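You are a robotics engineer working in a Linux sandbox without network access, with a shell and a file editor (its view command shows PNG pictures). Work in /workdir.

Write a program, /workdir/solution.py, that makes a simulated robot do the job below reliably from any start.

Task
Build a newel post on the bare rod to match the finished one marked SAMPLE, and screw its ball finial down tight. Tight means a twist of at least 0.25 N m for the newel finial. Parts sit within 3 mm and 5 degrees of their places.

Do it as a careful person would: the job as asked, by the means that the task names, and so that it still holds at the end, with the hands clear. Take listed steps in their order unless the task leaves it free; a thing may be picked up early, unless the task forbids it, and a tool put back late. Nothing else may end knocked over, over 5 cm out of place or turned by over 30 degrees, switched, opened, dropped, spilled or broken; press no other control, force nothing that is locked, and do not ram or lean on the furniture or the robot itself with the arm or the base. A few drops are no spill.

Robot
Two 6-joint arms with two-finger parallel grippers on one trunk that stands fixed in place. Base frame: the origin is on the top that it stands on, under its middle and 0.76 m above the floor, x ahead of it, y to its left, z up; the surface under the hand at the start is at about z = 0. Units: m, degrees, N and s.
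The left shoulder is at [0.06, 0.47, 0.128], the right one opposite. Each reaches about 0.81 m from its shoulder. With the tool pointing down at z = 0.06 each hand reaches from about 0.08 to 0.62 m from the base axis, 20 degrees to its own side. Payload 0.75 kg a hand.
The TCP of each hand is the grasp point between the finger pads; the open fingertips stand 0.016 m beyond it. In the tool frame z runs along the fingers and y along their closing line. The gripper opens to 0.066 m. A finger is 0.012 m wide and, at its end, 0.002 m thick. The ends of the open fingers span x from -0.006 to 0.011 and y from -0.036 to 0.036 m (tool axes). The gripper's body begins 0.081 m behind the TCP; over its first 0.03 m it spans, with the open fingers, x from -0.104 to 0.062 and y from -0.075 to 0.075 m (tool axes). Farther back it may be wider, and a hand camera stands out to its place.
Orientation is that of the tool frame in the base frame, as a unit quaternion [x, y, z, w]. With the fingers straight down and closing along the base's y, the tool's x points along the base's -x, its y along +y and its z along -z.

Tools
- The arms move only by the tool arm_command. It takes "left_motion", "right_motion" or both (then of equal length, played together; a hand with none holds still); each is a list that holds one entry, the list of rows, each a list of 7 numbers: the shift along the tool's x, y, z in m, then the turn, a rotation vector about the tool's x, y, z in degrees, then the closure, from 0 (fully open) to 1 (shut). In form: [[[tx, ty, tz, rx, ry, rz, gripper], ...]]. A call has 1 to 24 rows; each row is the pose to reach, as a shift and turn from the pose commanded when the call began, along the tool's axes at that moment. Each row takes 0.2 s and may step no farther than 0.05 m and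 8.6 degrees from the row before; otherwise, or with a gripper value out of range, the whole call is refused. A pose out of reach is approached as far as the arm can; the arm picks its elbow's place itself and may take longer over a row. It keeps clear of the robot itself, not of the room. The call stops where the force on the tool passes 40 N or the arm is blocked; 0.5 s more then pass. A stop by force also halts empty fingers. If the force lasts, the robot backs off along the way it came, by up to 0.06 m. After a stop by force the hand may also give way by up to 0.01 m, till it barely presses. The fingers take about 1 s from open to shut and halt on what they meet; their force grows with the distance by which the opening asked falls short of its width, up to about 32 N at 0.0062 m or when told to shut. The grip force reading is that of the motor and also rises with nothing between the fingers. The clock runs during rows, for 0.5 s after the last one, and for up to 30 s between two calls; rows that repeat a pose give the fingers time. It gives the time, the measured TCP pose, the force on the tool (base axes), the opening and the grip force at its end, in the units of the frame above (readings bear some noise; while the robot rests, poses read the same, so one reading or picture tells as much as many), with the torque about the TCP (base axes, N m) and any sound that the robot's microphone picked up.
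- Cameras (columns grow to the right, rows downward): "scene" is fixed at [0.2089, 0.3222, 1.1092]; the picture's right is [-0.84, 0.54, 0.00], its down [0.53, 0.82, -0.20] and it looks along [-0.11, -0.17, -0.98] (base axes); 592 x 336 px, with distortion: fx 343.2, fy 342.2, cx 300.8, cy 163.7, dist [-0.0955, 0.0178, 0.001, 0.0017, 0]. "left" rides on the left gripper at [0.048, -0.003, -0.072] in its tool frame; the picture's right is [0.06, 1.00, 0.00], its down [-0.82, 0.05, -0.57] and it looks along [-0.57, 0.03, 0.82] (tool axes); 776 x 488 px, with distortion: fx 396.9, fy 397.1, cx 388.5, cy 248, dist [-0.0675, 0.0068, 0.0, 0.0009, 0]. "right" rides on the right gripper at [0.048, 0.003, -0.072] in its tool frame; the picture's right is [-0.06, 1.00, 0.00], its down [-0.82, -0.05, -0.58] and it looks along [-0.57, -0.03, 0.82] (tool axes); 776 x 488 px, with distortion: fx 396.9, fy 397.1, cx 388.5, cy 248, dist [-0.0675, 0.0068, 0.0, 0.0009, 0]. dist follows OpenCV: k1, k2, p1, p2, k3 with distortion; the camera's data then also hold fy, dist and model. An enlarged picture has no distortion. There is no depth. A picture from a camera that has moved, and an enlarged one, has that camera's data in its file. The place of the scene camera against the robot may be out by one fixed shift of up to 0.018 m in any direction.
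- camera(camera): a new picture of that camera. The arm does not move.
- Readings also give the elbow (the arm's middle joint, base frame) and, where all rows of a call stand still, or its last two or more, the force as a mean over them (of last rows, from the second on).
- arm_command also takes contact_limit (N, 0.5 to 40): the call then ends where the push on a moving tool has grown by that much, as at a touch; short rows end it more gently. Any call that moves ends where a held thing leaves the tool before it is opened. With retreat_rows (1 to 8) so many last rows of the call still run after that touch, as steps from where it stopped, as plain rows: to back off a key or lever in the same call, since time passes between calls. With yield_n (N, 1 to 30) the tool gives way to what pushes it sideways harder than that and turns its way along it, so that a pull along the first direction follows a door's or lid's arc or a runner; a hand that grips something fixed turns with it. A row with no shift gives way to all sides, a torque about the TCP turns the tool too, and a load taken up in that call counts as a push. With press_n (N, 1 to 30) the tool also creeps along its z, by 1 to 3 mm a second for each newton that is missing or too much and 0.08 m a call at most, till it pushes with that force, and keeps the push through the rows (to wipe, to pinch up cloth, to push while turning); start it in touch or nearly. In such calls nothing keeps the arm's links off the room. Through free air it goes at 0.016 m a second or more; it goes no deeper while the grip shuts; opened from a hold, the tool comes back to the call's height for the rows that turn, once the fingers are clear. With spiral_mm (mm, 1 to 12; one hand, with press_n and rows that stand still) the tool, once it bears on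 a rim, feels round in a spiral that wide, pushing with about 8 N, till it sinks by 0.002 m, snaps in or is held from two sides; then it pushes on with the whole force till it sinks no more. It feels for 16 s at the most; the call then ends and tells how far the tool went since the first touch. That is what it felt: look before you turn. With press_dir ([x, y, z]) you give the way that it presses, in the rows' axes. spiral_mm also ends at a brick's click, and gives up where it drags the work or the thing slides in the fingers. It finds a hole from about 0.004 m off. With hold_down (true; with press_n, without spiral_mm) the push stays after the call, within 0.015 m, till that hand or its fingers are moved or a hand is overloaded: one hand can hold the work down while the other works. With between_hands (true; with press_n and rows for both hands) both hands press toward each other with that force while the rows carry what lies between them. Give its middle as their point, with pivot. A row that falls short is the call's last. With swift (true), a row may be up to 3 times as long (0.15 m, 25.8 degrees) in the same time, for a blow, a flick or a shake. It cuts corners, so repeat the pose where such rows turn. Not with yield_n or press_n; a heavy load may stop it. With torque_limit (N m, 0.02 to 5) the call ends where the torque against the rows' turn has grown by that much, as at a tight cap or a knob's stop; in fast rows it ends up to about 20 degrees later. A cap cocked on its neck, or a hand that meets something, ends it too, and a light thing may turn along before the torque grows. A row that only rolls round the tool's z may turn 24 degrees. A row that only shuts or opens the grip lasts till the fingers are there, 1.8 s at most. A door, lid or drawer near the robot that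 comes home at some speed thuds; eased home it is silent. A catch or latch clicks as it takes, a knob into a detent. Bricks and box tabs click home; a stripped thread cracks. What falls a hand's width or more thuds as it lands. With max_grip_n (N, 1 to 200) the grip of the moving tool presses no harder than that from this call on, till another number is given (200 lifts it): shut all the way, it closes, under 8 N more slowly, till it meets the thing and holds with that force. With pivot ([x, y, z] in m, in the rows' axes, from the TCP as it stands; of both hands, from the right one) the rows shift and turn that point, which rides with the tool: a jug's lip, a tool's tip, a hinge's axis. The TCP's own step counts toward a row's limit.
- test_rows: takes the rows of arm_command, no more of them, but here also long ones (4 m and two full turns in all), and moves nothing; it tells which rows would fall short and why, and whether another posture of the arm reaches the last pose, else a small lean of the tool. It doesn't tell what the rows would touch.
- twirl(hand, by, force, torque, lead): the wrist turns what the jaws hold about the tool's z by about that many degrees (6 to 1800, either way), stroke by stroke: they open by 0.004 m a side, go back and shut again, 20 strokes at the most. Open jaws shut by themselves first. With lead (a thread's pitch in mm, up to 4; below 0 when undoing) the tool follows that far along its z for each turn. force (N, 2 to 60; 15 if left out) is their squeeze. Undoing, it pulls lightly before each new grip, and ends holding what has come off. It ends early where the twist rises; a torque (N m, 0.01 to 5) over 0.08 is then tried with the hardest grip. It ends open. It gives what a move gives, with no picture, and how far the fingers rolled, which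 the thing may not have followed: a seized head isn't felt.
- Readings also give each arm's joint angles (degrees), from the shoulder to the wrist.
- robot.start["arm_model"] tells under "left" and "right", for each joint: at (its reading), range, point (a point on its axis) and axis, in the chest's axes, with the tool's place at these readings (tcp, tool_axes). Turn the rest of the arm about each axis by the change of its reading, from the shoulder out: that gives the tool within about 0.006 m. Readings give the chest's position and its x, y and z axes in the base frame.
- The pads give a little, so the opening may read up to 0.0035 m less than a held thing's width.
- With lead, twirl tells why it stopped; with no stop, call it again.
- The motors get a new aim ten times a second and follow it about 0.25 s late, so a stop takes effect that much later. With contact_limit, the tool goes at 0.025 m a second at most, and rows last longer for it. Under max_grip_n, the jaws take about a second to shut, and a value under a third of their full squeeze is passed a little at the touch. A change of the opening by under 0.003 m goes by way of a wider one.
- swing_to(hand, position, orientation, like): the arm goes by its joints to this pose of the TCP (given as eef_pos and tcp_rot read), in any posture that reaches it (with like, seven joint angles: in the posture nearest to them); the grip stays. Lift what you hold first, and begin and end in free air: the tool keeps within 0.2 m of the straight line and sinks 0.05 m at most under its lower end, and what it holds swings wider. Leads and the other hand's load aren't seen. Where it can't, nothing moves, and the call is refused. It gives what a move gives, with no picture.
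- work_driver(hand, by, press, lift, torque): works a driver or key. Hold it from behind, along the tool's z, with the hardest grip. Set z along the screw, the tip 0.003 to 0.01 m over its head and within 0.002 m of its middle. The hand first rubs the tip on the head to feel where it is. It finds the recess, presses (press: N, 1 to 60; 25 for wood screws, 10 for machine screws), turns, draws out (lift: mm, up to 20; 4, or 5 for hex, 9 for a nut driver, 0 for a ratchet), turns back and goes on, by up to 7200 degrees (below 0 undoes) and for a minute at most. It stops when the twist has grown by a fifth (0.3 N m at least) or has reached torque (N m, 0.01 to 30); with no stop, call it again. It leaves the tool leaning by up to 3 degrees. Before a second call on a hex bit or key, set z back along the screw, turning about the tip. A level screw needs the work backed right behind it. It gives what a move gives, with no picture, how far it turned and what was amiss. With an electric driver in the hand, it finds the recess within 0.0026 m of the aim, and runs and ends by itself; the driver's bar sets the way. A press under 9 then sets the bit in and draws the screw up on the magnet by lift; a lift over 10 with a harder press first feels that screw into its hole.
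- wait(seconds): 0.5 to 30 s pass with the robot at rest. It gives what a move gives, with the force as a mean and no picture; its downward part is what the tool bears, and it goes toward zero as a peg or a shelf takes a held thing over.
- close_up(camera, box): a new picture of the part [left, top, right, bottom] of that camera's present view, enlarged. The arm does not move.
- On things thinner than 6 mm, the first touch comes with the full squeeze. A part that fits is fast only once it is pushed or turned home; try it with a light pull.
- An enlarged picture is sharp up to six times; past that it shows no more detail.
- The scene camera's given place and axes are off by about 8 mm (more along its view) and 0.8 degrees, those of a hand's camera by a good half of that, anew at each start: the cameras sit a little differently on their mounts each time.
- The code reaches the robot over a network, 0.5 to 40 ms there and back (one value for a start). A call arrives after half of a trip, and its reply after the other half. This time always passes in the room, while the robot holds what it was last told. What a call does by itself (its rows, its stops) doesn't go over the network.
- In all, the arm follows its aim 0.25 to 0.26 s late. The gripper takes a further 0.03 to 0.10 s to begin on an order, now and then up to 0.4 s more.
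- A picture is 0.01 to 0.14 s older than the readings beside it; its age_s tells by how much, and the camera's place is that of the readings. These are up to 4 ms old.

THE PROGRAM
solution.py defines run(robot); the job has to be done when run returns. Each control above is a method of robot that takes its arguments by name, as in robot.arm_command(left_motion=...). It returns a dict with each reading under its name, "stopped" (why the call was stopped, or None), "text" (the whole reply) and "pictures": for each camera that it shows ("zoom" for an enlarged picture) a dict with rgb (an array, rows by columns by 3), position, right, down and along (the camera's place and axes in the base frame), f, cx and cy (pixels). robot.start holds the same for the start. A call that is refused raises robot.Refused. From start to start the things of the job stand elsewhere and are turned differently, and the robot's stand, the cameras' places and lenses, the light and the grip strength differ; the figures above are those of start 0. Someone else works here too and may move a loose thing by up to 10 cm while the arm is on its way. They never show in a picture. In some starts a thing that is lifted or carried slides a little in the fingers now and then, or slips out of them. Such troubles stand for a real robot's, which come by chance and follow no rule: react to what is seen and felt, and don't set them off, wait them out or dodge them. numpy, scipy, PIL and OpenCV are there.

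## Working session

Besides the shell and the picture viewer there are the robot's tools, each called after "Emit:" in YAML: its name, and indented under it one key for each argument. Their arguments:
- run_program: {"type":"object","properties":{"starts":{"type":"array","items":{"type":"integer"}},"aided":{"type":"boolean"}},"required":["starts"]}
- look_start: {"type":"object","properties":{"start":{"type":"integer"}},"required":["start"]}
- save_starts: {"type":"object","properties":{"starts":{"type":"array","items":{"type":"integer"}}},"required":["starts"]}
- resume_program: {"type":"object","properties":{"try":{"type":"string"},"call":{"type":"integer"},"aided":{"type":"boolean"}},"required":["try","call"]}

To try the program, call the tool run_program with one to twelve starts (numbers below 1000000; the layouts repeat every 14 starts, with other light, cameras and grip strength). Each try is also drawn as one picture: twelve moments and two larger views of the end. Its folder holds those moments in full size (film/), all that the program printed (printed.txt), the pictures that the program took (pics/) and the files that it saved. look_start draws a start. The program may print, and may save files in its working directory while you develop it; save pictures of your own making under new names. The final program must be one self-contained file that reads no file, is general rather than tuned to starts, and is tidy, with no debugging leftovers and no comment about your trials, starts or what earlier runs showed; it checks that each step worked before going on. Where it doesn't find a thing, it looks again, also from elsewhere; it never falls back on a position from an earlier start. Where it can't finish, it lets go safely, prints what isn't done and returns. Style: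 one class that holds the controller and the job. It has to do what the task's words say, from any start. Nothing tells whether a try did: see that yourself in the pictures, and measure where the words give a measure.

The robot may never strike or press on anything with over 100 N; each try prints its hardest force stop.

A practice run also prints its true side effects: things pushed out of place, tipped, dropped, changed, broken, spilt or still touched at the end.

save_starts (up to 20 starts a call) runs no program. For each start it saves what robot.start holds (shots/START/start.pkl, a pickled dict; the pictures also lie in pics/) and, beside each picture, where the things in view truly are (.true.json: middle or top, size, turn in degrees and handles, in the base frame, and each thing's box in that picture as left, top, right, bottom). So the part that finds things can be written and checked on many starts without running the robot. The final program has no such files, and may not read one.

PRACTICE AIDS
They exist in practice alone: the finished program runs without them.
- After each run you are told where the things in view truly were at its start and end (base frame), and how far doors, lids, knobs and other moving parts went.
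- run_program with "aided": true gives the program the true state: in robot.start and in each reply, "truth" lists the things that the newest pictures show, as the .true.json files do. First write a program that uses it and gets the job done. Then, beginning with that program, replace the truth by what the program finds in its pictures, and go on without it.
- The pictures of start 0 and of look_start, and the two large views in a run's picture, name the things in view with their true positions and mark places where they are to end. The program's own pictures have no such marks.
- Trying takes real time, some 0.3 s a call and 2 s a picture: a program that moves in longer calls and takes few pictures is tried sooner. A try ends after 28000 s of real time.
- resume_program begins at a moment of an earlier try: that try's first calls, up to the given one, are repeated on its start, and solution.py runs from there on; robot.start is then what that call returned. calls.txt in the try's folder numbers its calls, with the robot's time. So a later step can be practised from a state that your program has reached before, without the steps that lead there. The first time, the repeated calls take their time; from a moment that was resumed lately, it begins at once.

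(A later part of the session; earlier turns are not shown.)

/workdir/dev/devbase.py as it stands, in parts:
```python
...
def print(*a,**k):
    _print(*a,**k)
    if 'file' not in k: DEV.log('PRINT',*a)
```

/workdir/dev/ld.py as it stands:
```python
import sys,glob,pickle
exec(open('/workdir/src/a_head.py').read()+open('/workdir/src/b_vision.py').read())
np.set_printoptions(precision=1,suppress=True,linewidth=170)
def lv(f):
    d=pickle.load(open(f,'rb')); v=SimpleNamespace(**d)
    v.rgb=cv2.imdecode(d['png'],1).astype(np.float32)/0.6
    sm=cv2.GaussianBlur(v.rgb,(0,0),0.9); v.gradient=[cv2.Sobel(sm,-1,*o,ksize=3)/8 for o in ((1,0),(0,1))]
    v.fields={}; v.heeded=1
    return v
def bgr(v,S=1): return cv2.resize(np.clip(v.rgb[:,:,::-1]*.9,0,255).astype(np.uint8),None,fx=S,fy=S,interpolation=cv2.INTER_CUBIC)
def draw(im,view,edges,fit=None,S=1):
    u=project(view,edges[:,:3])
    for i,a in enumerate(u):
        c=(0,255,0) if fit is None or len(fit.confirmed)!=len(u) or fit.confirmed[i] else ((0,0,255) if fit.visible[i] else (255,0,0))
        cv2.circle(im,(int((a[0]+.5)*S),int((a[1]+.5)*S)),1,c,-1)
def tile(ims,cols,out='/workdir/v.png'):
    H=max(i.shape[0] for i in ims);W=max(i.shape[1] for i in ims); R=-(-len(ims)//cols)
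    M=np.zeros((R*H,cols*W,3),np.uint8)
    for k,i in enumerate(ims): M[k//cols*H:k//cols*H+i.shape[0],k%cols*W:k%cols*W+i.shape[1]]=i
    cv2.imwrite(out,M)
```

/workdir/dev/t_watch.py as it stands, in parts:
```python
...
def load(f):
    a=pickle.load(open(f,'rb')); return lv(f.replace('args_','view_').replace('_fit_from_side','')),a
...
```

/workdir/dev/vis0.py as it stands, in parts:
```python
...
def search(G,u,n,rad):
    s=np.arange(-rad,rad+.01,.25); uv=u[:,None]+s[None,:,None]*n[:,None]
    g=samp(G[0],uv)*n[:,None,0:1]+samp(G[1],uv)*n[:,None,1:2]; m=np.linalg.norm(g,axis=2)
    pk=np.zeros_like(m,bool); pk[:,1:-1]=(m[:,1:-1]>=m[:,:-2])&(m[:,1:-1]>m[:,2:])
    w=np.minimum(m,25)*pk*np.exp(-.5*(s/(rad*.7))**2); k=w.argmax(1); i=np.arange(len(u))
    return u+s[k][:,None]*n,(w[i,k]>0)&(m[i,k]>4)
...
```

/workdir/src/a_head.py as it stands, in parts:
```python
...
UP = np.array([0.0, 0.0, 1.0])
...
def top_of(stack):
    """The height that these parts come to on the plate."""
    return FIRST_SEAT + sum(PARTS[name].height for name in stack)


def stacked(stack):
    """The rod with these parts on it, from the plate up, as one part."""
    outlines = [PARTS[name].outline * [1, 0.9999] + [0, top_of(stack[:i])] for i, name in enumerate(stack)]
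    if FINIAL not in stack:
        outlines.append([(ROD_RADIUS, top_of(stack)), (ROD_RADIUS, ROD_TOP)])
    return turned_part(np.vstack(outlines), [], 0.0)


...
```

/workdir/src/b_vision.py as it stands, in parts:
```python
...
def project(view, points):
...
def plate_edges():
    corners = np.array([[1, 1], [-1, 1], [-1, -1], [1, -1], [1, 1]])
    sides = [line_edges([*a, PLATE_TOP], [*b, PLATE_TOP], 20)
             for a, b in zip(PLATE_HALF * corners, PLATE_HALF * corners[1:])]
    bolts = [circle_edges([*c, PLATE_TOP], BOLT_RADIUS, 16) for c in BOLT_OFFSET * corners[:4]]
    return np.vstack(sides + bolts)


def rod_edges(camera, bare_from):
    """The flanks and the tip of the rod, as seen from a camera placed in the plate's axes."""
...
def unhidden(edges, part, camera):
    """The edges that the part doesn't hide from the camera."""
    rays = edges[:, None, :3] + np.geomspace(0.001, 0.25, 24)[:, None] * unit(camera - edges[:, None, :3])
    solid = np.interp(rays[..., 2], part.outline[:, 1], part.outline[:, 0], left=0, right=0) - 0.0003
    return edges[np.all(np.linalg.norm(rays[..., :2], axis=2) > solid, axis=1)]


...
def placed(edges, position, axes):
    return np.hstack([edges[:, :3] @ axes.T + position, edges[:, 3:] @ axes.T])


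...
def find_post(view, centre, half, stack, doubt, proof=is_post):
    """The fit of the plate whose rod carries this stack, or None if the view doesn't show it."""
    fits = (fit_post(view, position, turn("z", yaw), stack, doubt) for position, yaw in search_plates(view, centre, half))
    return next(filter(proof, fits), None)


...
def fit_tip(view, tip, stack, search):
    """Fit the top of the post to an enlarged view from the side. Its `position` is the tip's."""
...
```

View /workdir/v.png

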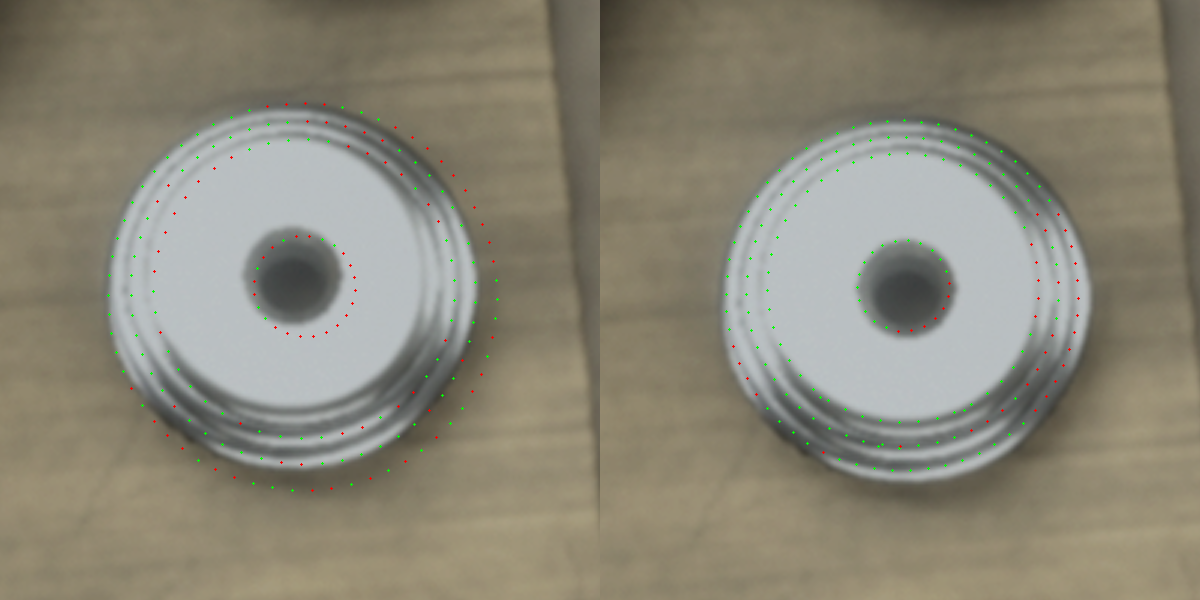

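```bash
cd /workdir && python3 - <<'E'
import glob,re,numpy as np,collections
R=collections.defaultdict(list)
for d in sorted(glob.glob('runs/02[78]_*')+glob.glob('runs/030*')):
    k=0;name=None
    for l in open(d+'/dev.log'):
        if '=====' in l: name=l.split('===== ')[1].split(' real')[0]
        if ' PLAN ' in l: k=0
        m=re.search(r'fit_standing \[(.*)\] ([\d.]+)',l)
        if m:
            z=float(m[1].split()[2]); R[name,k].append((z,float(m[2]))); 
            if z<9 or z>20 or float(m[2])<.65: print(d[5:],l.strip(),name,k)
            k+=1
for key in sorted(R):
    a=np.array(R[key]); print(key,len(a),'z %.1f +- %.1f [%.1f %.1f]'%(a[:,0].mean(),a[:,0].std(),a[:,0].min(),a[:,0].max()),'sup %.2f min %.2f'%(a[:,1].mean(),a[:,1].min()))
E
grep -h MOVED runs/02[4-8]*/dev.log runs/030*/dev.log | awk '{print}' | python3 -c "
import sys,re
for l in sys.stdin:
    m=re.search(r'MOVED (.*) (\[.*\]) -> (\[.*\]) tilt (\S+)',l); a,b=eval(m[2]),eval(m[3])
    d=((a[0]-b[0])**2+(a[1]-b[1])**2)**.5
    if d>.015 and b[2]<.13 and a[2]<.13: print(m[1],a,b,m[4],'%.0f'%(d*1000))
"
```

```text
027_start1 40 fit_standing [ 89.8 124.1  11.3] 0.60 col 1.0 foot cover 1
027_start1 42 fit_standing [ 89.9 124.5  12.8] 0.63 col 1.0 foot cover 2
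027_start1 44 fit_standing [ 89.6 124.9  13.9] 0.58 col 1.0 foot cover 3
027_start1 263 fit_standing [ 16.9 164.5   8.2] 0.84 col 1.0 neck ring 0
027_start1 265 fit_standing [ 22.1 168.2  11.7] 0.28 col 1.0 neck ring 1
027_start1 281 fit_standing [  8.4 107.4   8. ] 0.84 col 1.0 neck ring 0
027_start1 283 fit_standing [  5.4 107.3   0.7] 0.78 col 1.0 neck ring 1
027_start10 36 fit_standing [ 94.3 134.7   8.8] 0.82 col 1.0 foot cover 0
027_start10 38 fit_standing [ 95.  134.7  11.8] 0.64 col 1.0 foot cover 1
027_start10 135 fit_standing [ 25.2 290.6   8.2] 0.85 col 1.0 collar 0
027_start10 267 fit_standing [ 18.5 171.5   7.2] 0.90 col 1.0 neck ring 0
027_start11 41 fit_standing [105.  114.    2.9] 0.86 col 1.0 foot cover 0
027_start11 62 fit_standing [105.  113.7   4.2] 0.82 col 1.0 foot cover 0
027_start11 81 fit_standing [109.7 115.9   1.7] 0.78 col 1.0 foot cover 1
027_start11 83 fit_standing [105.6 113.7  15.8] 0.56 col 1.0 foot cover 2
027_start11 85 fit_standing [105.6 114.   15.7] 0.62 col 1.0 foot cover 3
027_start11 235 fit_standing [ 46.8 275.8   8.8] 0.77 col 1.0 collar 0
027_start11 473 fit_standing [ 31.1 155.    8.6] 0.81 col 1.0 neck ring 0
027_start11 518 fit_standing [348.6 486.3   0. ] 0.92 col 1.0 finial 1
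027_start11 520 fit_standing [348.4 487.7  -2.7] 0.76 col 1.0 finial 2
027_start11 535 fit_standing [350.6 486.8  -1. ] 0.90 col 1.0 finial 1
027_start11 537 fit_standing [351.  487.8  -2.7] 0.81 col 1.0 finial 2
027_start11 552 fit_standing [352.4 487.   -1.3] 0.88 col 1.0 finial 1
027_start11 567 fit_standing [354.  486.5  -1.6] 0.98 col 1.0 finial 1
027_start11 569 fit_standing [353.9 487.4  -2.9] 0.83 col 1.0 finial 2
027_start11 584 fit_standing [356.9 482.8  -1.9] 0.92 col 1.0 finial 1
027_start11 586 fit_standing [357.3 482.9  -3.2] 0.87 col 1.0 finial 2
027_start11 601 fit_standing [357.5 481.7  -1.4] 0.92 col 1.0 finial 1
027_start11 603 fit_standing [357.7 482.3  -3.8] 0.89 col 1.0 finial 2
027_start12 40 fit_standing [ 92.1 125.4   3.6] 0.83 col 1.0 foot cover 0
027_start12 42 fit_standing [ 92.2 124.5  12.6] 0.63 col 1.0 foot cover 1
027_start12 44 fit_standing [ 91.9 124.7  11. ] 0.61 col 1.0 foot cover 2
027_start12 61 fit_standing [ 92.2 124.8   3.5] 0.83 col 1.0 foot cover 0
027_start12 63 fit_standing [ 92.2 124.7  10.9] 0.63 col 1.0 foot cover 1
027_start12 80 fit_standing [ 94.  125.   -0.8] 0.79 col 1.0 foot cover 0
027_start12 86 fit_standing [ 91.8 124.4  13.5] 0.59 col 1.0 foot cover 3
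027_start12 131 fit_standing [155.6 288.8   7.8] 0.97 col 1.0 tube 0
027_start12 133 fit_standing [157.8 291.3  14.9] 0.42 col 1.0 tube 1
027_start12 149 fit_standing [ 85.  286.9   8.5] 0.99 col 1.0 tube 0
027_start12 175 fit_standing [ 84.6 286.    8.4] 0.94 col 1.0 tube 0
027_start12 224 fit_standing [ 24.3 280.8   3.6] 0.85 col 1.0 collar 0
027_start12 361 fit_standing [ 15.7 163.    2.7] 0.90 col 1.0 neck ring 0
027_start12 363 fit_standing [ 14.  162.8   0.2] 0.75 col 1.0 neck ring 1
027_start12 402 fit_standing [337.9 486.6  -3.4] 0.90 col 1.0 finial 1
027_start12 404 fit_standing [337.1 487.6  -4.7] 0.64 col 1.0 finial 2
027_start12 419 fit_standing [339.9 488.4  -0.2] 0.89 col 1.0 finial 1
027_start12 432 fit_standing [341.  488.8   4. ] 0.88 col 1.0 finial 0
027_start12 434 fit_standing [341.  489.   -3.5] 0.89 col 1.0 finial 1
027_start12 447 fit_standing [342.8 489.1   3.9] 0.94 col 1.0 finial 0
027_start12 449 fit_standing [343.3 488.5  -3.3] 0.94 col 1.0 finial 1
027_start12 464 fit_standing [346.  486.1   1.3] 0.83 col 1.0 finial 1
027_start12 466 fit_standing [346.6 485.6  -3.8] 0.77 col 1.0 finial 2
027_start12 481 fit_standing [341.  483.7  -2.6] 0.90 col 1.0 finial 1
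027_start12 483 fit_standing [340.3 484.   -3.3] 0.90 col 1.0 finial 2
027_start13 40 fit_standing [ 75.4 131.2   3.2] 0.82 col 1.0 foot cover 0
027_start13 61 fit_standing [ 77.8 130.2  -0.3] 0.78 col 1.0 foot cover 0
027_start13 65 fit_standing [ 75.3 130.4  11.8] 0.64 col 1.0 foot cover 2
027_start13 67 fit_standing [ 74.7 130.8  14.4] 0.55 col 1.0 foot cover 3
027_start13 112 fit_standing [142.8 294.5   5.4] 0.99 col 1.0 tube 0
027_start13 114 fit_standing [141.2 293.6   6.4] 0.96 col 1.0 tube 1
027_start13 116 fit_standing [141.7 294.4  11.5] 0.41 col 1.0 tube 2
027_start13 128 fit_standing [142.3 294.6   5.7] 0.98 col 1.0 tube 0
027_start13 130 fit_standing [141.  293.5   7.6] 0.96 col 1.0 tube 1
027_start13 132 fit_standing [140.6 293.3   8.5] 0.97 col 1.0 tube 2
027_start13 134 fit_standing [141.1 294.4  11.4] 0.61 col 1.0 tube 3
027_start13 177 fit_standing [ 10.2 286.8   7.8] 0.83 col 1.0 collar 0
027_start13 312 fit_standing [ -0.1 170.7   4. ] 0.81 col 1.0 neck ring 0
027_start13 354 fit_standing [330.9 482.9  -1.3] 0.83 col 1.0 finial 1
027_start13 356 fit_standing [331.5 482.1  -3.6] 0.48 col 1.0 finial 2
027_start2 82 fit_standing [ 79.8 134.7  14.3] 0.63 col 1.0 foot cover 2
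027_start2 352 fit_standing [332.6 484.7  -0.8] 0.94 col 1.0 finial 1
027_start2 354 fit_standing [332.1 486.   -2.1] 0.87 col 1.0 finial 2
027_start2 369 fit_standing [334.4 487.5   1.2] 0.88 col 1.0 finial 1
027_start2 384 fit_standing [335.2 486.9  -2.3] 0.91 col 1.0 finial 1
027_start2 399 fit_standing [336.7 487.8   0.6] 0.96 col 1.0 finial 1
027_start2 401 fit_standing [337.8 486.9  -3. ] 0.77 col 1.0 finial 2
027_start2 414 fit_standing [340.7 478.9   2.9] 0.92 col 1.0 finial 0
027_start2 416 fit_standing [341.9 478.3  -2.6] 0.91 col 1.0 finial 1
027_start2 418 fit_standing [342.5 478.9  -2.6] 0.89 col 1.0 finial 2
027_start2 431 fit_standing [338.4 475.6   4.3] 0.96 col 1.0 finial 0
027_start2 433 fit_standing [338.4 475.3  -1. ] 0.94 col 1.0 finial 1
027_start2 435 fit_standing [339.1 475.7  -2.5] 0.86 col 1.0 finial 2
027_start2 437 fit_standing [338.6 475.2  -4.8] 0.84 col 1.0 finial 3
027_start20 41 fit_standing [ 75.9 126.5   8.9] 0.81 col 1.0 foot cover 0
027_start20 43 fit_standing [ 76.8 127.1  11.3] 0.62 col 1.0 foot cover 1
027_start20 45 fit_standing [ 76.3 127.6  12. ] 0.60 col 1.0 foot cover 2
027_start20 47 fit_standing [ 76.7 127.4  12.5] 0.59 col 1.0 foot cover 3
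027_start20 139 fit_standing [ 20.7 288.6  -2. ] 0.78 col 1.0 collar 0
027_start20 272 fit_standing [  4.1 168.5   8. ] 0.84 col 1.0 neck ring 0
027_start20 274 fit_standing [  1.7 168.1   0.1] 0.81 col 1.0 neck ring 1
027_start4 40 fit_standing [ 98.  134.5   4.3] 0.91 col 1.0 foot cover 0
027_start4 42 fit_standing [ 98.  134.5  11.7] 0.61 col 1.0 foot cover 1
027_start4 61 fit_standing [ 97.9 134.3   4.4] 0.82 col 1.0 foot cover 0
027_start4 63 fit_standing [ 98.  134.2  11.5] 0.64 col 1.0 foot cover 1
027_start4 80 fit_standing [ 98.4 133.    8.2] 0.76 col 1.0 foot cover 0
027_start4 84 fit_standing [ 97.6 133.3  12.2] 0.64 col 1.0 foot cover 2
027_start4 86 fit_standing [ 96.9 133.4  14.8] 0.58 col 1.0 foot cover 3
027_start4 134 fit_standing [146.8 305.3   7.5] 0.93 col 1.0 tube 0
027_start4 162 fit_standing [150.5 297.9   7.7] 0.93 col 1.0 tube 0
027_start4 252 fit_standing [ 14.6 282.4   8.2] 0.82 col 1.0 collar 0
027_start4 390 fit_standing [ 17.5 165.2   8.6] 0.80 col 1.0 neck ring 0
027_start4 392 fit_standing [ 14.7 163.9   1.6] 0.78 col 1.0 neck ring 1
027_start8 41 fit_standing [ 87.9 116.   11.2] 0.17 col 1.0 foot cover 1
027_start8 57 fit_standing [ 54.5 108.    6.6] 0.78 col 1.0 foot cover 0
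027_start8 63 fit_standing [ 55.1 107.6  13.7] 0.63 col 1.0 foot cover 3
027_start9 86 fit_standing [162.2 283.5   6.3] 0.93 col 1.0 tube 0
027_start9 88 fit_standing [161.7 282.2   8.5] 0.89 col 1.0 tube 1
027_start9 131 fit_standing [ 33.6 276.2   8.4] 0.87 col 1.0 collar 0
027_start9 178 fit_standing [162.2 198.    8.9] 1.00 col 1.0 urn 0
027_start9 268 fit_standing [ 18.2 161.8   7. ] 0.91 col 1.0 neck ring 0
027_start9 270 fit_standing [ 14.2 160.4   1.9] 0.82 col 1.0 neck ring 1
028_start11 43 fit_standing [105.7 114.   13.6] 0.60 col 1.0 foot cover 2
028_start11 45 fit_standing [105.5 113.7  15.2] 0.59 col 1.0 foot cover 3
028_start11 268 fit_standing [ 31.1 155.    8.8] 0.79 col 1.0 neck ring 0
028_start11 270 fit_standing [ 28.8 154.6   0.7] 0.80 col 1.0 neck ring 1
028_start11 290 fit_standing [ 37.2 142.5   8.5] 0.79 col 1.0 neck ring 0
028_start11 292 fit_standing [ 35.4 141.6   0.2] 0.81 col 1.0 neck ring 1
028_start12 40 fit_standing [ 88.8 122.8   4. ] 0.81 col 1.0 foot cover 0
028_start12 42 fit_standing [ 88.7 124.   11.3] 0.62 col 1.0 foot cover 1
028_start12 46 fit_standing [ 88.8 124.9  14.1] 0.61 col 1.0 foot cover 3
028_start12 92 fit_standing [156.5 288.3   7.9] 0.97 col 1.0 tube 0
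028_start12 98 fit_standing [156.6 289.1  13.5] 0.63 col 1.0 tube 3
028_start12 138 fit_standing [ 24.  280.4   2.8] 0.83 col 1.0 collar 0
028_start12 274 fit_standing [ 13.9 162.2  -4.8] 0.88 col 1.0 neck ring 0
028_start14 40 fit_standing [ 91.4 122.6  -2.7] 0.79 col 1.0 foot cover 0
028_start14 42 fit_standing [ 91.5 122.8  13.5] 0.62 col 1.0 foot cover 1
028_start14 44 fit_standing [ 91.1 123.1  16.1] 0.54 col 1.0 foot cover 2
028_start14 46 fit_standing [ 91.1 122.7  14.8] 0.57 col 1.0 foot cover 3
028_start14 140 fit_standing [ 28.1 281.8   7.7] 0.87 col 1.0 collar 0
028_start14 281 fit_standing [ 16.6 162.6   8.1] 0.80 col 1.0 neck ring 0
028_start14 307 fit_standing [ 18.4 159.2   8.7] 0.80 col 1.0 neck ring 0
028_start14 309 fit_standing [ 16.3 158.3   1.1] 0.81 col 1.0 neck ring 1
028_start15 43 fit_standing [ 90.  125.4   8.8] 0.86 col 1.0 foot cover 0
028_start15 45 fit_standing [ 90.  125.7  10. ] 0.62 col 1.0 foot cover 1
028_start15 47 fit_standing [ 90.3 126.2  12.6] 0.63 col 1.0 foot cover 2
028_start15 49 fit_standing [ 89.4 126.3  15.4] 0.64 col 1.0 foot cover 3
028_start15 145 fit_standing [ 28.8 284.9   8.3] 0.88 col 1.0 collar 0
028_start15 279 fit_standing [ 17.  165.9   7.6] 0.88 col 1.0 neck ring 0
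028_start15 281 fit_standing [ 14.5 165.6   0.7] 0.80 col 1.0 neck ring 1
028_start18 39 fit_standing [ 94.5 130.3   5.4] 0.83 col 1.0 foot cover 0
028_start18 45 fit_standing [ 94.3 132.5  14.5] 0.64 col 1.0 foot cover 3
028_start18 93 fit_standing [148.7 306.9   7.5] 0.95 col 1.0 tube 0
028_start18 95 fit_standing [147.4 305.8   8.4] 0.97 col 1.0 tube 1
028_start18 142 fit_standing [ 14.4 280.1   7.7] 0.82 col 1.0 collar 0
028_start18 320 fit_standing [ 20.4 165.6   7.8] 0.91 col 1.0 neck ring 0
028_start19 43 fit_standing [ 79.8 121.9  10.7] 0.63 col 1.0 foot cover 1
028_start19 47 fit_standing [ 79.7 122.5  14. ] 0.62 col 1.0 foot cover 3
028_start19 141 fit_standing [ 20.9 281.4   8. ] 0.87 col 1.0 collar 0
028_start19 277 fit_standing [  8.1 163.9   7.9] 0.88 col 1.0 neck ring 0
028_start2 281 fit_standing [  1.8 172.1   8.6] 0.92 col 1.0 neck ring 0
028_start21 41 fit_standing [102.4 123.8   3.2] 0.83 col 1.0 foot cover 0
028_start21 94 fit_standing [167.5 288.    8.9] 0.93 col 1.0 tube 0
028_start21 140 fit_standing [ 38.3 281.1   4. ] 0.87 col 1.0 collar 0
028_start21 280 fit_standing [ 27.3 164.7   3.5] 0.92 col 1.0 neck ring 0
028_start25 53 fit_standing [101.  111.3   8.6] 0.72 col 1.0 foot cover 0
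028_start25 154 fit_standing [ 44.5 271.4   4.5] 0.92 col 1.0 collar 0
028_start25 298 fit_standing [ 32.1 155.7   3.6] 0.86 col 1.0 neck ring 0
028_start25 300 fit_standing [ 28.6 155.6  -0.6] 0.84 col 1.0 neck ring 1
028_start26 38 fit_standing [ 94.3 127.   -4.6] 0.81 col 1.0 foot cover 0
028_start26 40 fit_standing [ 91.3 125.1  13. ] 0.61 col 1.0 foot cover 1
028_start26 42 fit_standing [ 91.1 125.1  13.4] 0.57 col 1.0 foot cover 2
028_start26 44 fit_standing [ 90.7 125.1  14.7] 0.56 col 1.0 foot cover 3
028_start26 139 fit_standing [ 24.1 282.3   5.2] 0.82 col 1.0 collar 0
028_start26 269 fit_standing [ 14.1 162.9   7.8] 0.80 col 1.0 neck ring 0
028_start26 271 fit_standing [ 12.  162.6   0.7] 0.75 col 1.0 neck ring 1
028_start7 40 fit_standing [106.4 126.4   0.9] 0.73 col 1.0 foot cover 1
028_start7 42 fit_standing [104.1 124.3  14.4] 0.63 col 1.0 foot cover 2
028_start7 44 fit_standing [103.6 124.6  15.1] 0.58 col 1.0 foot cover 3
028_start7 136 fit_standing [ 37.1 282.8   8.4] 0.89 col 1.0 collar 0
028_start7 138 fit_standing [ 40.1 283.8  -1.4] 0.89 col 1.0 collar 1
028_start7 268 fit_standing [ 26.4 162.5   8.4] 0.89 col 1.0 neck ring 0
028_start8 45 fit_standing [ 80.2 119.1  15.1] 0.64 col 1.0 foot cover 3
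028_start8 316 fit_standing [  6.5 161.3   8.6] 0.81 col 1.0 neck ring 0
030_start101 45 fit_standing [ 95.8 128.   14.6] 0.63 col 1.0 foot cover 3
030_start101 328 fit_standing [ 17.  156.5   7.2] 0.91 col 1.0 neck ring 0
030_start101 330 fit_standing [ 14.3 156.4   0.8] 0.83 col 1.0 neck ring 1
030_start103 45 fit_standing [ 79.4 123.   15. ] 0.63 col 1.0 foot cover 2
030_start103 47 fit_standing [ 79.  123.   15.5] 0.63 col 1.0 foot cover 3
030_start103 95 fit_standing [154.8 286.2   8.4] 0.94 col 1.0 tube 0
030_start103 144 fit_standing [ 20.9 281.3   0.9] 0.80 col 1.0 collar 0
030_start103 146 fit_standing [ 19.4 280.2  13. ] 0.24 col 0.5 collar 1
030_start103 160 fit_standing [  5.7 254.1   8.7] 0.83 col 1.0 collar 0
030_start103 297 fit_standing [  8.8 164.1   7.5] 0.91 col 1.0 neck ring 0
030_start105 39 fit_standing [100.3 124.2   4.4] 0.86 col 1.0 foot cover 0
030_start105 41 fit_standing [100.5 125.3  11.9] 0.64 col 1.0 foot cover 1
030_start105 43 fit_standing [100.8 125.5  12.1] 0.63 col 1.0 foot cover 2
030_start105 91 fit_standing [167.4 286.9   8.3] 0.95 col 1.0 tube 0
030_start105 137 fit_standing [ 36.9 282.7   2.4] 0.84 col 1.0 collar 0
030_start105 273 fit_standing [ 26.5 163.5   7.2] 0.84 col 1.0 neck ring 0
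030_start105 275 fit_standing [ 24.7 163.1   0. ] 0.80 col 1.0 neck ring 1
030_start109 49 fit_standing [106.  116.7  -4. ] 0.76 col 1.0 foot cover 0
030_start109 51 fit_standing [105.3 114.4  13.8] 0.61 col 1.0 foot cover 1
030_start109 53 fit_standing [105.2 113.9  14.3] 0.54 col 1.0 foot cover 2
030_start109 55 fit_standing [104.8 114.5  15.1] 0.60 col 1.0 foot cover 3
030_start109 145 fit_standing [ 43.8 272.8   7.8] 0.90 col 0.9 collar 0
030_start109 278 fit_standing [ 30.7 155.8   8.1] 0.82 col 1.0 neck ring 0
030_start109 280 fit_standing [ 28.4 155.4   0.1] 0.83 col 1.0 neck ring 1
030_start110 54 fit_standing [ 90.2 124.3  -0.3] 0.78 col 1.0 foot cover 0
('bead', 0) 27 z 14.7 +- 1.4 [11.8 16.9] sup 0.97 min 0.91
('bead', 1) 27 z 14.5 +- 1.2 [12.2 16.9] sup 0.92 min 0.81
('bead', 2) 27 z 14.7 +- 0.9 [13.3 16.6] sup 0.85 min 0.79
('bead', 3) 27 z 14.6 +- 0.8 [13.2 16.4] sup 0.84 min 0.73
('collar', 0) 30 z 7.3 +- 3.1 [-2.0 11.3] sup 0.86 min 0.77
('collar', 1) 30 z 12.4 +- 2.9 [-1.4 15.2] sup 0.79 min 0.24
('collar', 2) 29 z 13.1 +- 1.1 [11.3 15.1] sup 0.91 min 0.75
('collar', 3) 28 z 13.2 +- 1.2 [11.2 15.7] sup 0.87 min 0.72
('finial', 0) 43 z 13.4 +- 4.2 [2.9 18.2] sup 0.89 min 0.72
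('finial', 1) 43 z 8.4 +- 8.7 [-3.5 17.3] sup 0.89 min 0.69
('finial', 2) 37 z 9.1 +- 9.0 [-4.7 17.3] sup 0.85 min 0.48
('finial', 3) 25 z 14.5 +- 4.0 [-4.8 16.9] sup 0.82 min 0.71
('foot cover', 0) 39 z 6.1 +- 4.4 [-4.6 10.8] sup 0.82 min 0.72
('foot cover', 1) 38 z 11.9 +- 2.7 [0.9 14.3] sup 0.66 min 0.17
('foot cover', 2) 35 z 13.2 +- 1.3 [11.0 16.1] sup 0.66 min 0.54
('foot cover', 3) 28 z 14.7 +- 1.1 [12.5 18.6] sup 0.62 min 0.55
('neck ring', 0) 28 z 7.0 +- 2.8 [-4.8 9.4] sup 0.86 min 0.79
('neck ring', 1) 28 z 6.1 +- 5.6 [-0.6 14.2] sup 0.74 min 0.28
('neck ring', 2) 27 z 13.1 +- 1.2 [11.2 16.1] sup 0.75 min 0.67
('neck ring', 3) 27 z 13.7 +- 1.1 [11.7 16.4] sup 0.74 min 0.66
('tube', 0) 30 z 9.2 +- 1.8 [5.4 11.6] sup 0.94 min 0.90
('tube', 1) 30 z 11.1 +- 1.7 [6.4 14.9] sup 0.90 min 0.42
('tube', 2) 29 z 11.8 +- 1.3 [8.5 13.5] sup 0.87 min 0.41
('tube', 3) 28 z 12.7 +- 0.9 [10.7 13.7] sup 0.78 min 0.61
('urn', 0) 27 z 11.7 +- 1.4 [8.9 14.0] sup 0.98 min 0.84
('urn', 1) 27 z 13.2 +- 1.1 [10.1 15.1] sup 0.90 min 0.77
('urn', 2) 27 z 13.9 +- 1.1 [11.5 15.8] sup 0.86 min 0.79
('urn', 3) 27 z 14.1 +- 1.1 [11.8 16.0] sup 0.83 min 0.79
neck ring [-0.279, -0.463, -0.723] [-0.64, -0.633, -0.752] 0 399
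neck ring [0.015, 0.165, 0.023] [0.006, 0.108, 0.023] 0 58
bead [0.083, 0.207, 0.038] [0.014, 0.21, 0.038] 0 69
tube [0.152, 0.286, 0.043] [0.08, 0.285, 0.043] 0 72
foot plate [0.156, -0.025, 0.118] [0.102, -0.044, 0.118] 0 57
foot cover [0.077, 0.119, 0.026] [0.05, 0.105, 0.026] 0 30
finial [0.17, 0.115, 0.045] [0.147, 0.135, 0.045] 0 30
foot plate [0.143, -0.031, 0.118] [0.058, -0.061, 0.118] 0 90
collar [0.03, 0.285, 0.023] [0.016, 0.258, 0.023] 0 30
foot plate [0.136, -0.019, 0.118] [0.062, -0.028, 0.118] 0 75
```

```bash
cd /workdir && python3 - <<'E'
import glob,re
for d in sorted(glob.glob('runs/02[4-8]_*')+glob.glob('runs/030*')):
    L=open(d+'/dev.log').read().splitlines()
    for i,l in enumerate(L):
        m=re.search(r'PRINT Setback: the (.*) slipped',l)
        if m:
            mv=[x for x in L[i:i+14] if 'MOVED '+m[1] in x]
            prev=[x for x in L[max(0,i-4):i] if ' p [' in x][-1]
            mm=re.search(r'^\d+ (\S+) . t \S+ p (\[.*?\])',prev)
            print(d[5:],m[1],mm[1],mm[2],'|',mv[-1].split(m[1])[1] if mv else '')
E
grep -n -B3 "PRINT Setback: the rod's tip" runs/030_start109/dev.log | cut -c1-200; grep -n "fit_post" runs/030_start109/dev.log | awk '{print $(NF-4),$(NF-2),$NF}' | tr '\n' ';'; echo; grep -n -B4 "PRINT Setback: the top" runs/030_start101/dev.log | cut -c1-200
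```

```text
024_start3 foot cover pick>rise [ 89.1 128.1 169.6] | 
024_start3 tube pick>rise [148.4 305.2 189.3] | 
027_start4 tube pick>rise [149.6 313.9 192.2] | 
027_start8 collar bring_over_rod>travel [ 44.4 211.7 232.9] |  [-0.076, 0.198, 0.009] -> [-0.075, 0.197, 0.008] tilt 0 yaw -75.0
028_start11 neck ring pick>rise [ 34.2 160.4 195.4] | 
028_start14 neck ring pick>rise [ 18.7 167.8 158.8] | 
028_start18 urn pick>rise [160.6 229.  175.4] | 
028_start18 bead pick>rise [ 81.4 234.2 150.4] | 
028_start21 finial pick>rise [184.3 127.5 199.7] | 
028_start8 collar pick>rise [ 11.5 274.2 151.9] | 
028_start8 urn pick>rise [149.7 204.8 195.7] | 
030_start101 foot cover pick>rise [ 88.4 124.8 188.6] | 
030_start101 foot cover pick>rise [ 93.8 124.5 189.6] | 
030_start105 finial pick>rise [184.8 126.5 196.8] | 
45-38 sight_tip>travel l t 93.9 p [176.4 -12.9 281.1] az -155 lean 15.2 F [-9.4, 22.5, -14.2] Mz 0.16 w 66.2 0.1  
46-39 fit_post [151.9 -29.4   0.1] tip [151.6 -29.  237.1] yaw 0.7 0.71 rod 0.50 plate 1.00
47-39 fit_post [260.5 -28.   -1.3] tip [259.1 -27.4 235.7] yaw 0.8 0.42 rod 0.36 plate 0.50
48:39 PRINT Setback: the rod's tip isn't to be seen from above.
1.00 1.00 1.00;1.00 0.98 1.00;0.99 1.00 0.98;0.99 1.00 0.99;0.97 0.95 0.99;0.89 0.61 0.99;0.90 0.88 0.88;0.69 0.50 1.00;0.44 0.06 0.41;0.86 0.52 0.99;0.43 0.33 0.47;0.71 0.50 1.00;0.42 0.36 0.50;0.89 0.87 0.89;0.88 0.60 1.00;0.92 0.91 0.91;0.87 0.78 0.93;0.88 0.83 0.91;0.90 0.93 0.91;0.82 0.57 0.93;0.76 0.73 0.80;0.90 0.79 0.94;0.92 0.88 0.95;0.90 0.77 0.97;0.84 0.69 0.96;0.91 0.83 0.96;0.91 0.95 0.89;0.90 0.77 0.96;0.74 0.61 0.94;0.88 0.70 0.96;0.85 0.76 0.90;0.89 0.73 0.97;0.82 0.51 0.97;0.89 0.70 0.97;0.94 0.88 0.96;0.92 0.77 0.97;0.86 0.64 0.96;0.91 0.69 0.98;0.96 0.91 0.98;0.90 0.66 0.99;0.93 0.75 1.00;0.90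 0.70 0.98;0.90 0.69 0.97;
61-55 PLAN foot cover rod az -135 grip 90 30 room 14.8
62-56 watch_post>travel r t 126.0 p [ 296.4 -205.4  218.7] az -46 lean -34.1 F [-8.4, -4.5, -3.2] Mz -0.14 w 66.2 0.1  
63-57 fit_post [145.5 -35.8  -1.3] tip [146.1 -39.  235.7] yaw 84.6 0.82 rod 0.63 plate 0.89
64-58 fit_tip [6.1 5.7 0.6] 0.34
65:58 PRINT Setback: the top of the post isn't where it was.
--
68-60 PLAN foot cover rod az -135 grip 90 30 room 14.8
69-61 watch_post>travel r t 130.7 p [ 295.7 -202.8  222.5] az -45 lean -34.1 F [-0.1, 0.1, -5.6] Mz -0.17 w 66.2 0.0  
70-62 fit_post [145.4 -35.6  -1.3] tip [146.3 -38.8 235.6] yaw 84.6 0.85 rod 0.64 plate 0.94
71-63 fit_tip [-0.3 -0.2 -0.2] 0.40
72:63 PRINT Setback: the top of the post isn't where it was.
```

```bash
cd /workdir && cat > /tmp/a.py <<'E'
exec(open('/workdir/dev/ld.py').read())
ims=[]
for n in (35,37,39):
    f=glob.glob('/workdir/runs/030_start109/view_%03d*'%n)[0]; v=lv(f)
    fit=find_post(v,np.array([.152,-.03,0]),.05,[],.5,is_plate)
    im=bgr(v,3); cam=(v.position-fit.position)@fit.axes
    e=np.vstack([unhidden(plate_edges(),stacked([]),cam),rod_edges(cam,top_of([]))])
    print(n,cam*1000,fit.rod_support,fit.confirmed[-24:].mean(),fit.confirmed[-len(rod_edges(cam,.01)):-24].mean())
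    draw(im,v,placed(e,fit.position,fit.axes),fit,3)
    c=(project(v,fit.position+.2*UP)*3).astype(int); ims.append(im[max(c[1]-250,0):c[1]+250,max(c[0]-250,0):c[0]+250])
for n in (58,63):
    v=lv(glob.glob('/workdir/runs/030_start101/view_%03d*'%n)[0])
    tip,stack,search=pickle.load(open(glob.glob('/workdir/runs/030_start101/args_%03d*fit_tip*'%n)[0],'rb'))
    fit=fit_tip(v,tip,stack,search); im=bgr(v,1)
    for p,c in ((tip,(255,0,0)),(fit.position,(0,0,255))): cv2.circle(im,tuple(project(v,p).astype(int).tolist()),3,c,-1)
    print(im.shape); ims.append(im[:500,140:640])
tile(ims,3)
E
python3 /tmp/a.py
```

```text
35 [  2.3  -1.5 355.7] 0.4999999999999998 1.0 0.0
37 [  6.5  -2.8 354.3] 0.5340909090909091 0.25 0.8181818181818182
39 [ -2.4   0.9 363.2] 0.4999999999999998 1.0 0.0
(487, 776, 3)
(487, 776, 3)
```

View /workdir/v.png

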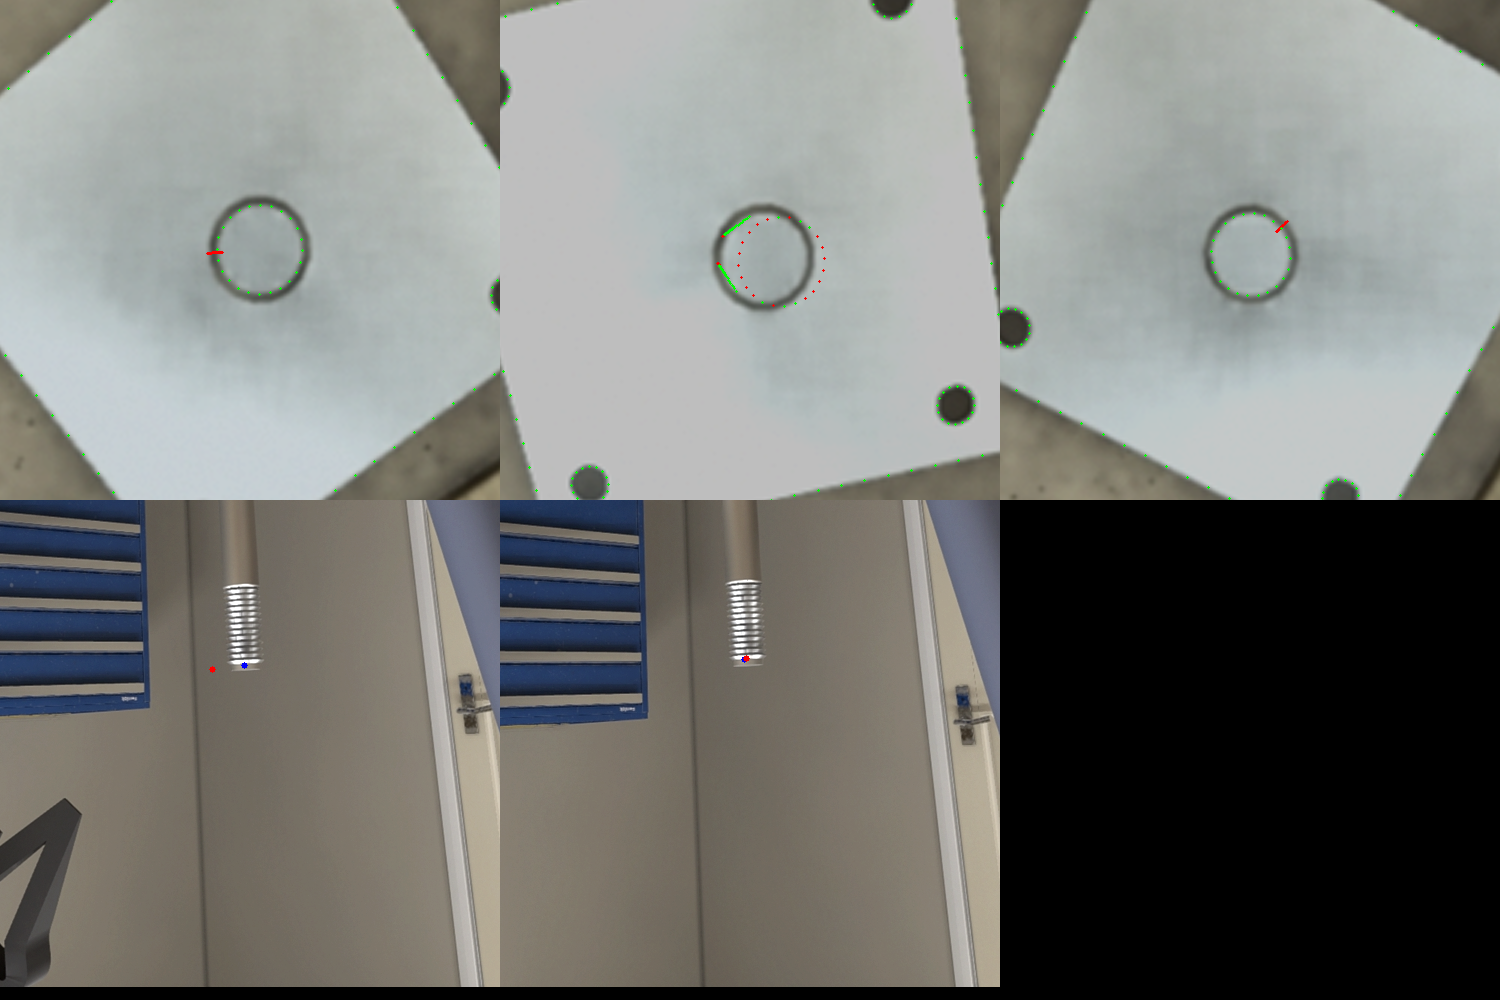

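```bash
cd /workdir && grep -n -B9 -A10 "collar slipped" runs/027_start8/dev.log | cut -c1-190 | head -40; cat runs/027_start8/printed.txt; grep -h fit_tip runs/028*/dev.log runs/030*/dev.log | awk '{print $NF}' | sort -n | awk '{a[NR]=$1} END{print NR,a[1],a[5],a[int(NR*.05)],a[int(NR*.25)],a[int(NR*.5)]}'
```

```text
207-198 pick l t 348.4 p [ 14.7 275.1  51.2] az 20 lean 40.1 F [-0.3, -0.7, 4.9] Mz 0.08 w 66.0 0.0  
208-199 fit_standing [ 20.5 278.2  14.9] 0.98 col 1.0
209-200 pick l t 350.4 p [ 14.2 274.4  30.9] az 20 lean 40.3 F [-1.6, -3.3, 5.4] Mz 0.05 w 66.0 0.1  
210-201 fit_standing [ 20.2 278.1  15.4] 0.87 col 1.0
211-202 pick>settle l t 351.5 p [ 14.  274.8  30.7] az 20 lean 40.3 F [-1.6, -6.0, -5.6] Mz -0.13 w 65.9 0.0  
212-203 pick>set_jaws l t 353.2 p [ 13.2 275.7  30.8] az 20 lean 40.1 F [-3.1, -7.3, -0.1] Mz -0.05 w 49.2 28.6 {'max_grip_n': 200} 
213-205 pick>rise l t 355.9 p [ 12.5 275.8 196.1] az 20 lean 39.8 F [-0.5, -0.2, -8.3] Mz -0.02 w 49.2 29.3  
214-206 MOVED neck ring [0.001, 0.157, 0.023] -> [0.0, 0.146, 0.023] tilt 0 yaw -88.0
215-206 bring_over_rod>travel l t 360.0 p [ 44.4 211.7 232.9] az 84 lean 12.2 F [0.3, -3.6, 4.0] Mz 0.03 w 0.0 8.9  heard: thud | stopped in row 17 (left hand): the held thing left the tool;
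216:206 PRINT Setback: the collar slipped out of the fingers.
217-207 MOVED collar [-0.076, 0.198, 0.009] -> [-0.075, 0.197, 0.008] tilt 0 yaw -75.0
218-207 free_hand>set_jaws l t 362.6 p [ 44.1 213.  232.2] az 84 lean 12.6 F [-1.1, -3.3, 3.7] Mz 0.06 w 66.5 0.1 {'max_grip_n': 200} 
219-208 free_hand>rise l t 363.5 p [ 43.9 215.2 269.9] az 83 lean 12.8 F [1.2, 7.6, -7.3] Mz 0.0 w 66.5 0.0  
220-209 survey>survey>travel l t 368.5 p [119.4 188.7 299.7] az -118 lean 40.2 F [5.9, -7.3, 7.2] Mz -0.16 w 66.5 0.1  
221-211 survey>survey>travel l t 372.4 p [147.6 165.  294.3] az -159 lean 40.0 F [-8.2, 7.1, -7.7] Mz 0.19 w 66.5 0.0  
222-213 survey>survey>travel l t 376.3 p [157.5 300.3 298.3] az -102 lean 40.6 F [5.8, -2.0, 7.1] Mz -0.18 w 66.5 0.1  
223-215 survey>survey>travel l t 380.7 p [224.2  47.7 290.1] az -151 lean 40.1 F [-11.1, 12.9, -9.8] Mz 0.19 w 66.5 0.2  
224-217 survey>survey>travel l t 385.0 p [272.2 244.5 297.7] az -86 lean 40.2 F [8.2, -3.0, 6.3] Mz -0.21 w 66.5 0.0  
225-219 survey>survey>travel l t 388.8 p [ 85.  131.5 293. ] az -170 lean 39.5 F [-6.4, 10.2, -7.7] Mz 0.18 w 66.5 0.0  
226-221 survey>survey>travel l t 392.7 p [314.2  19.6 292.5] az -98 lean 39.8 F [-10.1, 10.8, -8.4] Mz -0.18 w 66.5 0.1  
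Setback: the foot cover isn't where it was.
The collar isn't to be seen on the bench.
Setback: the collar slipped out of the fingers.
The collar isn't to be seen on the bench.
The collar isn't to be seen on the bench.
The collar isn't to be seen on the bench.
The collar isn't to be seen on the bench.
Giving up: the collar couldn't be put on the rod. Not done: collar, urn, bead, neck ring, finial.
real 1696
399 0.34 0.47 0.54 0.61 0.67
```

```bash
cd /workdir && grep -n -B16 -A8 "stuck on the rod" runs/028_start11/dev.log | cut -c1-210; grep -l "stuck" runs/0*/printed.txt
```

```text
62-56 fit_crown [-0.1 -0.1  0.9] 0.72
63-57 fit_tip [-0.3  0.2 -0.1] 0.75
64-57 fit_from_side [-0.8  0.5  0. ] [-0.4 -0.4 -0. ] 0.67 col 1.0
65-57 WATCH True corr [-0. -0. -0.] tip [ 0.1  0.2 -0. ] [-0.  0.  0.] foot-tip [-0.9 -0.3  9. ] tilt 0.8 true (array([-1.,  0.,  9.]), 1)
66-58 thread>settle l t 127.3 p [155.6 -23.8 257.1] az -130 lean 15.2 F [7.5, -23.9, 10.2] Mz -0.11 w 58.6 32.8  
67-59 thread l t 129.6 p [156.1 -23.4 239.6] az -129 lean 15.2 F [7.2, -23.0, 8.5] Mz -0.08 w 58.6 32.4  
68-60 fit_crown [-0.1 -0.1  0.9] 0.72
69-61 fit_from_side [-0.2  0.5 -1. ] [-1.2 -1.2 -0. ] 0.51 col 1.0
70-61 WATCH True corr [-0. -0. -0.] tip [-0.2 -0.2  1. ] [-0.1  0.1  0. ] foot-tip [  0.6   0.8 -15.3] tilt 0.3 true (array([  0.,   1., -14.]), 0)
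71-62 lower l t 131.5 p [156.  -23.3 227.4] az -130 lean 15.5 F [5.4, -22.7, 8.9] Mz -0.02 w 58.6 33.2  
72-63 lower>pivot_held>set_jaws l t 132.8 p [156.  -23.3 224.9] az -130 lean 15.5 F [5.6, -21.0, 5.7] Mz -0.08 w 59.3 6.9 {'max_grip_n': 5} 
73-64 lower>pivot_held l t 137.8 p [159.7 -19.4 222.6] az -129 lean 47.9 F [8.6, -18.6, 1.9] Mz -0.24 w 58.5 6.7  
74-65 lower>pivot_held>set_jaws l t 139.1 p [159.8 -19.4 222.6] az -129 lean 48.2 F [7.4, -16.7, 0.6] Mz -0.19 w 58.2 30.8 {'max_grip_n': 200} 
75-66 lower>pivot_held l t 139.8 p [159.9 -18.6 224.5] az -129 lean 45.3 F [-7.1, 8.5, -7.4] Mz 0.28 w 58.2 31.0  
76-67 lower l t 141.8 p [159.6 -19.3 198.5] az -129 lean 46.0 F [0.4, -5.5, 6.2] Mz -0.21 w 58.2 29.9  
77-68 lower l t 144.1 p [159.7 -18.9 166.8] az -129 lean 46.2 F [1.1, -7.0, 7.5] Mz -0.16 w 58.2 30.7  
78:68 PRINT Setback: the foot cover stuck on the rod.
79-69 free_hand>set_jaws l t 145.6 p [161.3 -17.2 161.6] az -129 lean 45.7 F [-4.0, 1.8, 2.3] Mz 0.3 w 65.9 0.1 {'max_grip_n': 200} heard: thud
80-70 free_hand l t 147.8 p [188.1  18.9 205.7] az -128 lean 45.7 F [-1.5, -0.6, -7.0] Mz 0.25 w 65.9 0.0  
81-71 free_hand>rise l t 149.1 p [188.5  20.  269.4] az -128 lean 45.8 F [-1.2, -0.1, -8.0] Mz 0.19 w 65.9 0.1  
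82-72 is_fitted>watch_post>travel r t 150.3 p [ 316.4 -170.7  219.1] az -40 lean -33.9 F [-11.4, -7.9, -5.7] Mz -0.08 w 65.8 0.1  
83-73 fit_post [151.7 -26.6  -0.9] tip [150.6 -26.7 236.1] yaw 0.5 0.86 rod 0.79 plate 0.94
84-74 fit_from_side [-0.  -0.8 -6. ] [0.4 0.5 0. ] 0.74 col 1.0
85-74 HEIGHT foot cover -1.0
86-74 ===== tube real 233
runs/024_start5/printed.txt
runs/027_start11/printed.txt
runs/028_start11/printed.txt
runs/029_start105/printed.txt
```

```bash
cd /workdir && python3 - <<'E'
import glob,re,numpy as np
# how far below the readings the last step of lowering ends, and the forces there
for d in sorted(glob.glob('runs/028_*')+glob.glob('runs/030*')):
    L=open(d+'/dev.log').read().splitlines(); out=[]
    for i,l in enumerate(L):
        if re.match(r'\d+ lower ',l):
            F=np.array(eval(re.search(r'F (\[.*?\])',l)[1])); out.append((np.hypot(*F[:2]),F[2]))
    if out: a=np.array(out); print(d[5:],len(a),'side max %.0f'%a[:,0].max(),'Fz %.0f..%.0f'%(a[:,1].min(),a[:,1].max()),end=' | ')
E
grep -c thud runs/028*/dev.log runs/030*/dev.log | tr '\n' ' '
```

```text
028_start11 21 side max 23 Fz 5..9 | 028_start12 25 side max 3 Fz 4..6 | 028_start14 25 side max 19 Fz 3..7 | 028_start15 25 side max 4 Fz 4..7 | 028_start18 25 side max 4 Fz 4..8 | 028_start19 25 side max 19 Fz 1..7 | 028_start2 25 side max 16 Fz 3..6 | 028_start21 25 side max 18 Fz 3..6 | 028_start25 25 side max 25 Fz 3..7 | 028_start26 25 side max 21 Fz 3..13 | 028_start7 25 side max 22 Fz 4..8 | 028_start8 25 side max 4 Fz 4..7 | 030_start101 25 side max 15 Fz 4..7 | 030_start103 25 side max 19 Fz 2..9 | 030_start105 25 side max 4 Fz 4..7 | 030_start109 25 side max 23 Fz 4..8 | runs/028_start11/dev.log:2 runs/028_start12/dev.log:0 runs/028_start14/dev.log:0 runs/028_start15/dev.log:0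 runs/028_start18/dev.log:0 runs/028_start19/dev.log:0 runs/028_start2/dev.log:0 runs/028_start21/dev.log:1 runs/028_start25/dev.log:0 runs/028_start26/dev.log:0 runs/028_start7/dev.log:0 runs/028_start8/dev.log:0 runs/030_start101/dev.log:1 runs/030_start103/dev.log:0 runs/030_start105/dev.log:0 runs/030_start109/dev.log:0 runs/030_start110/dev.log:0 
```

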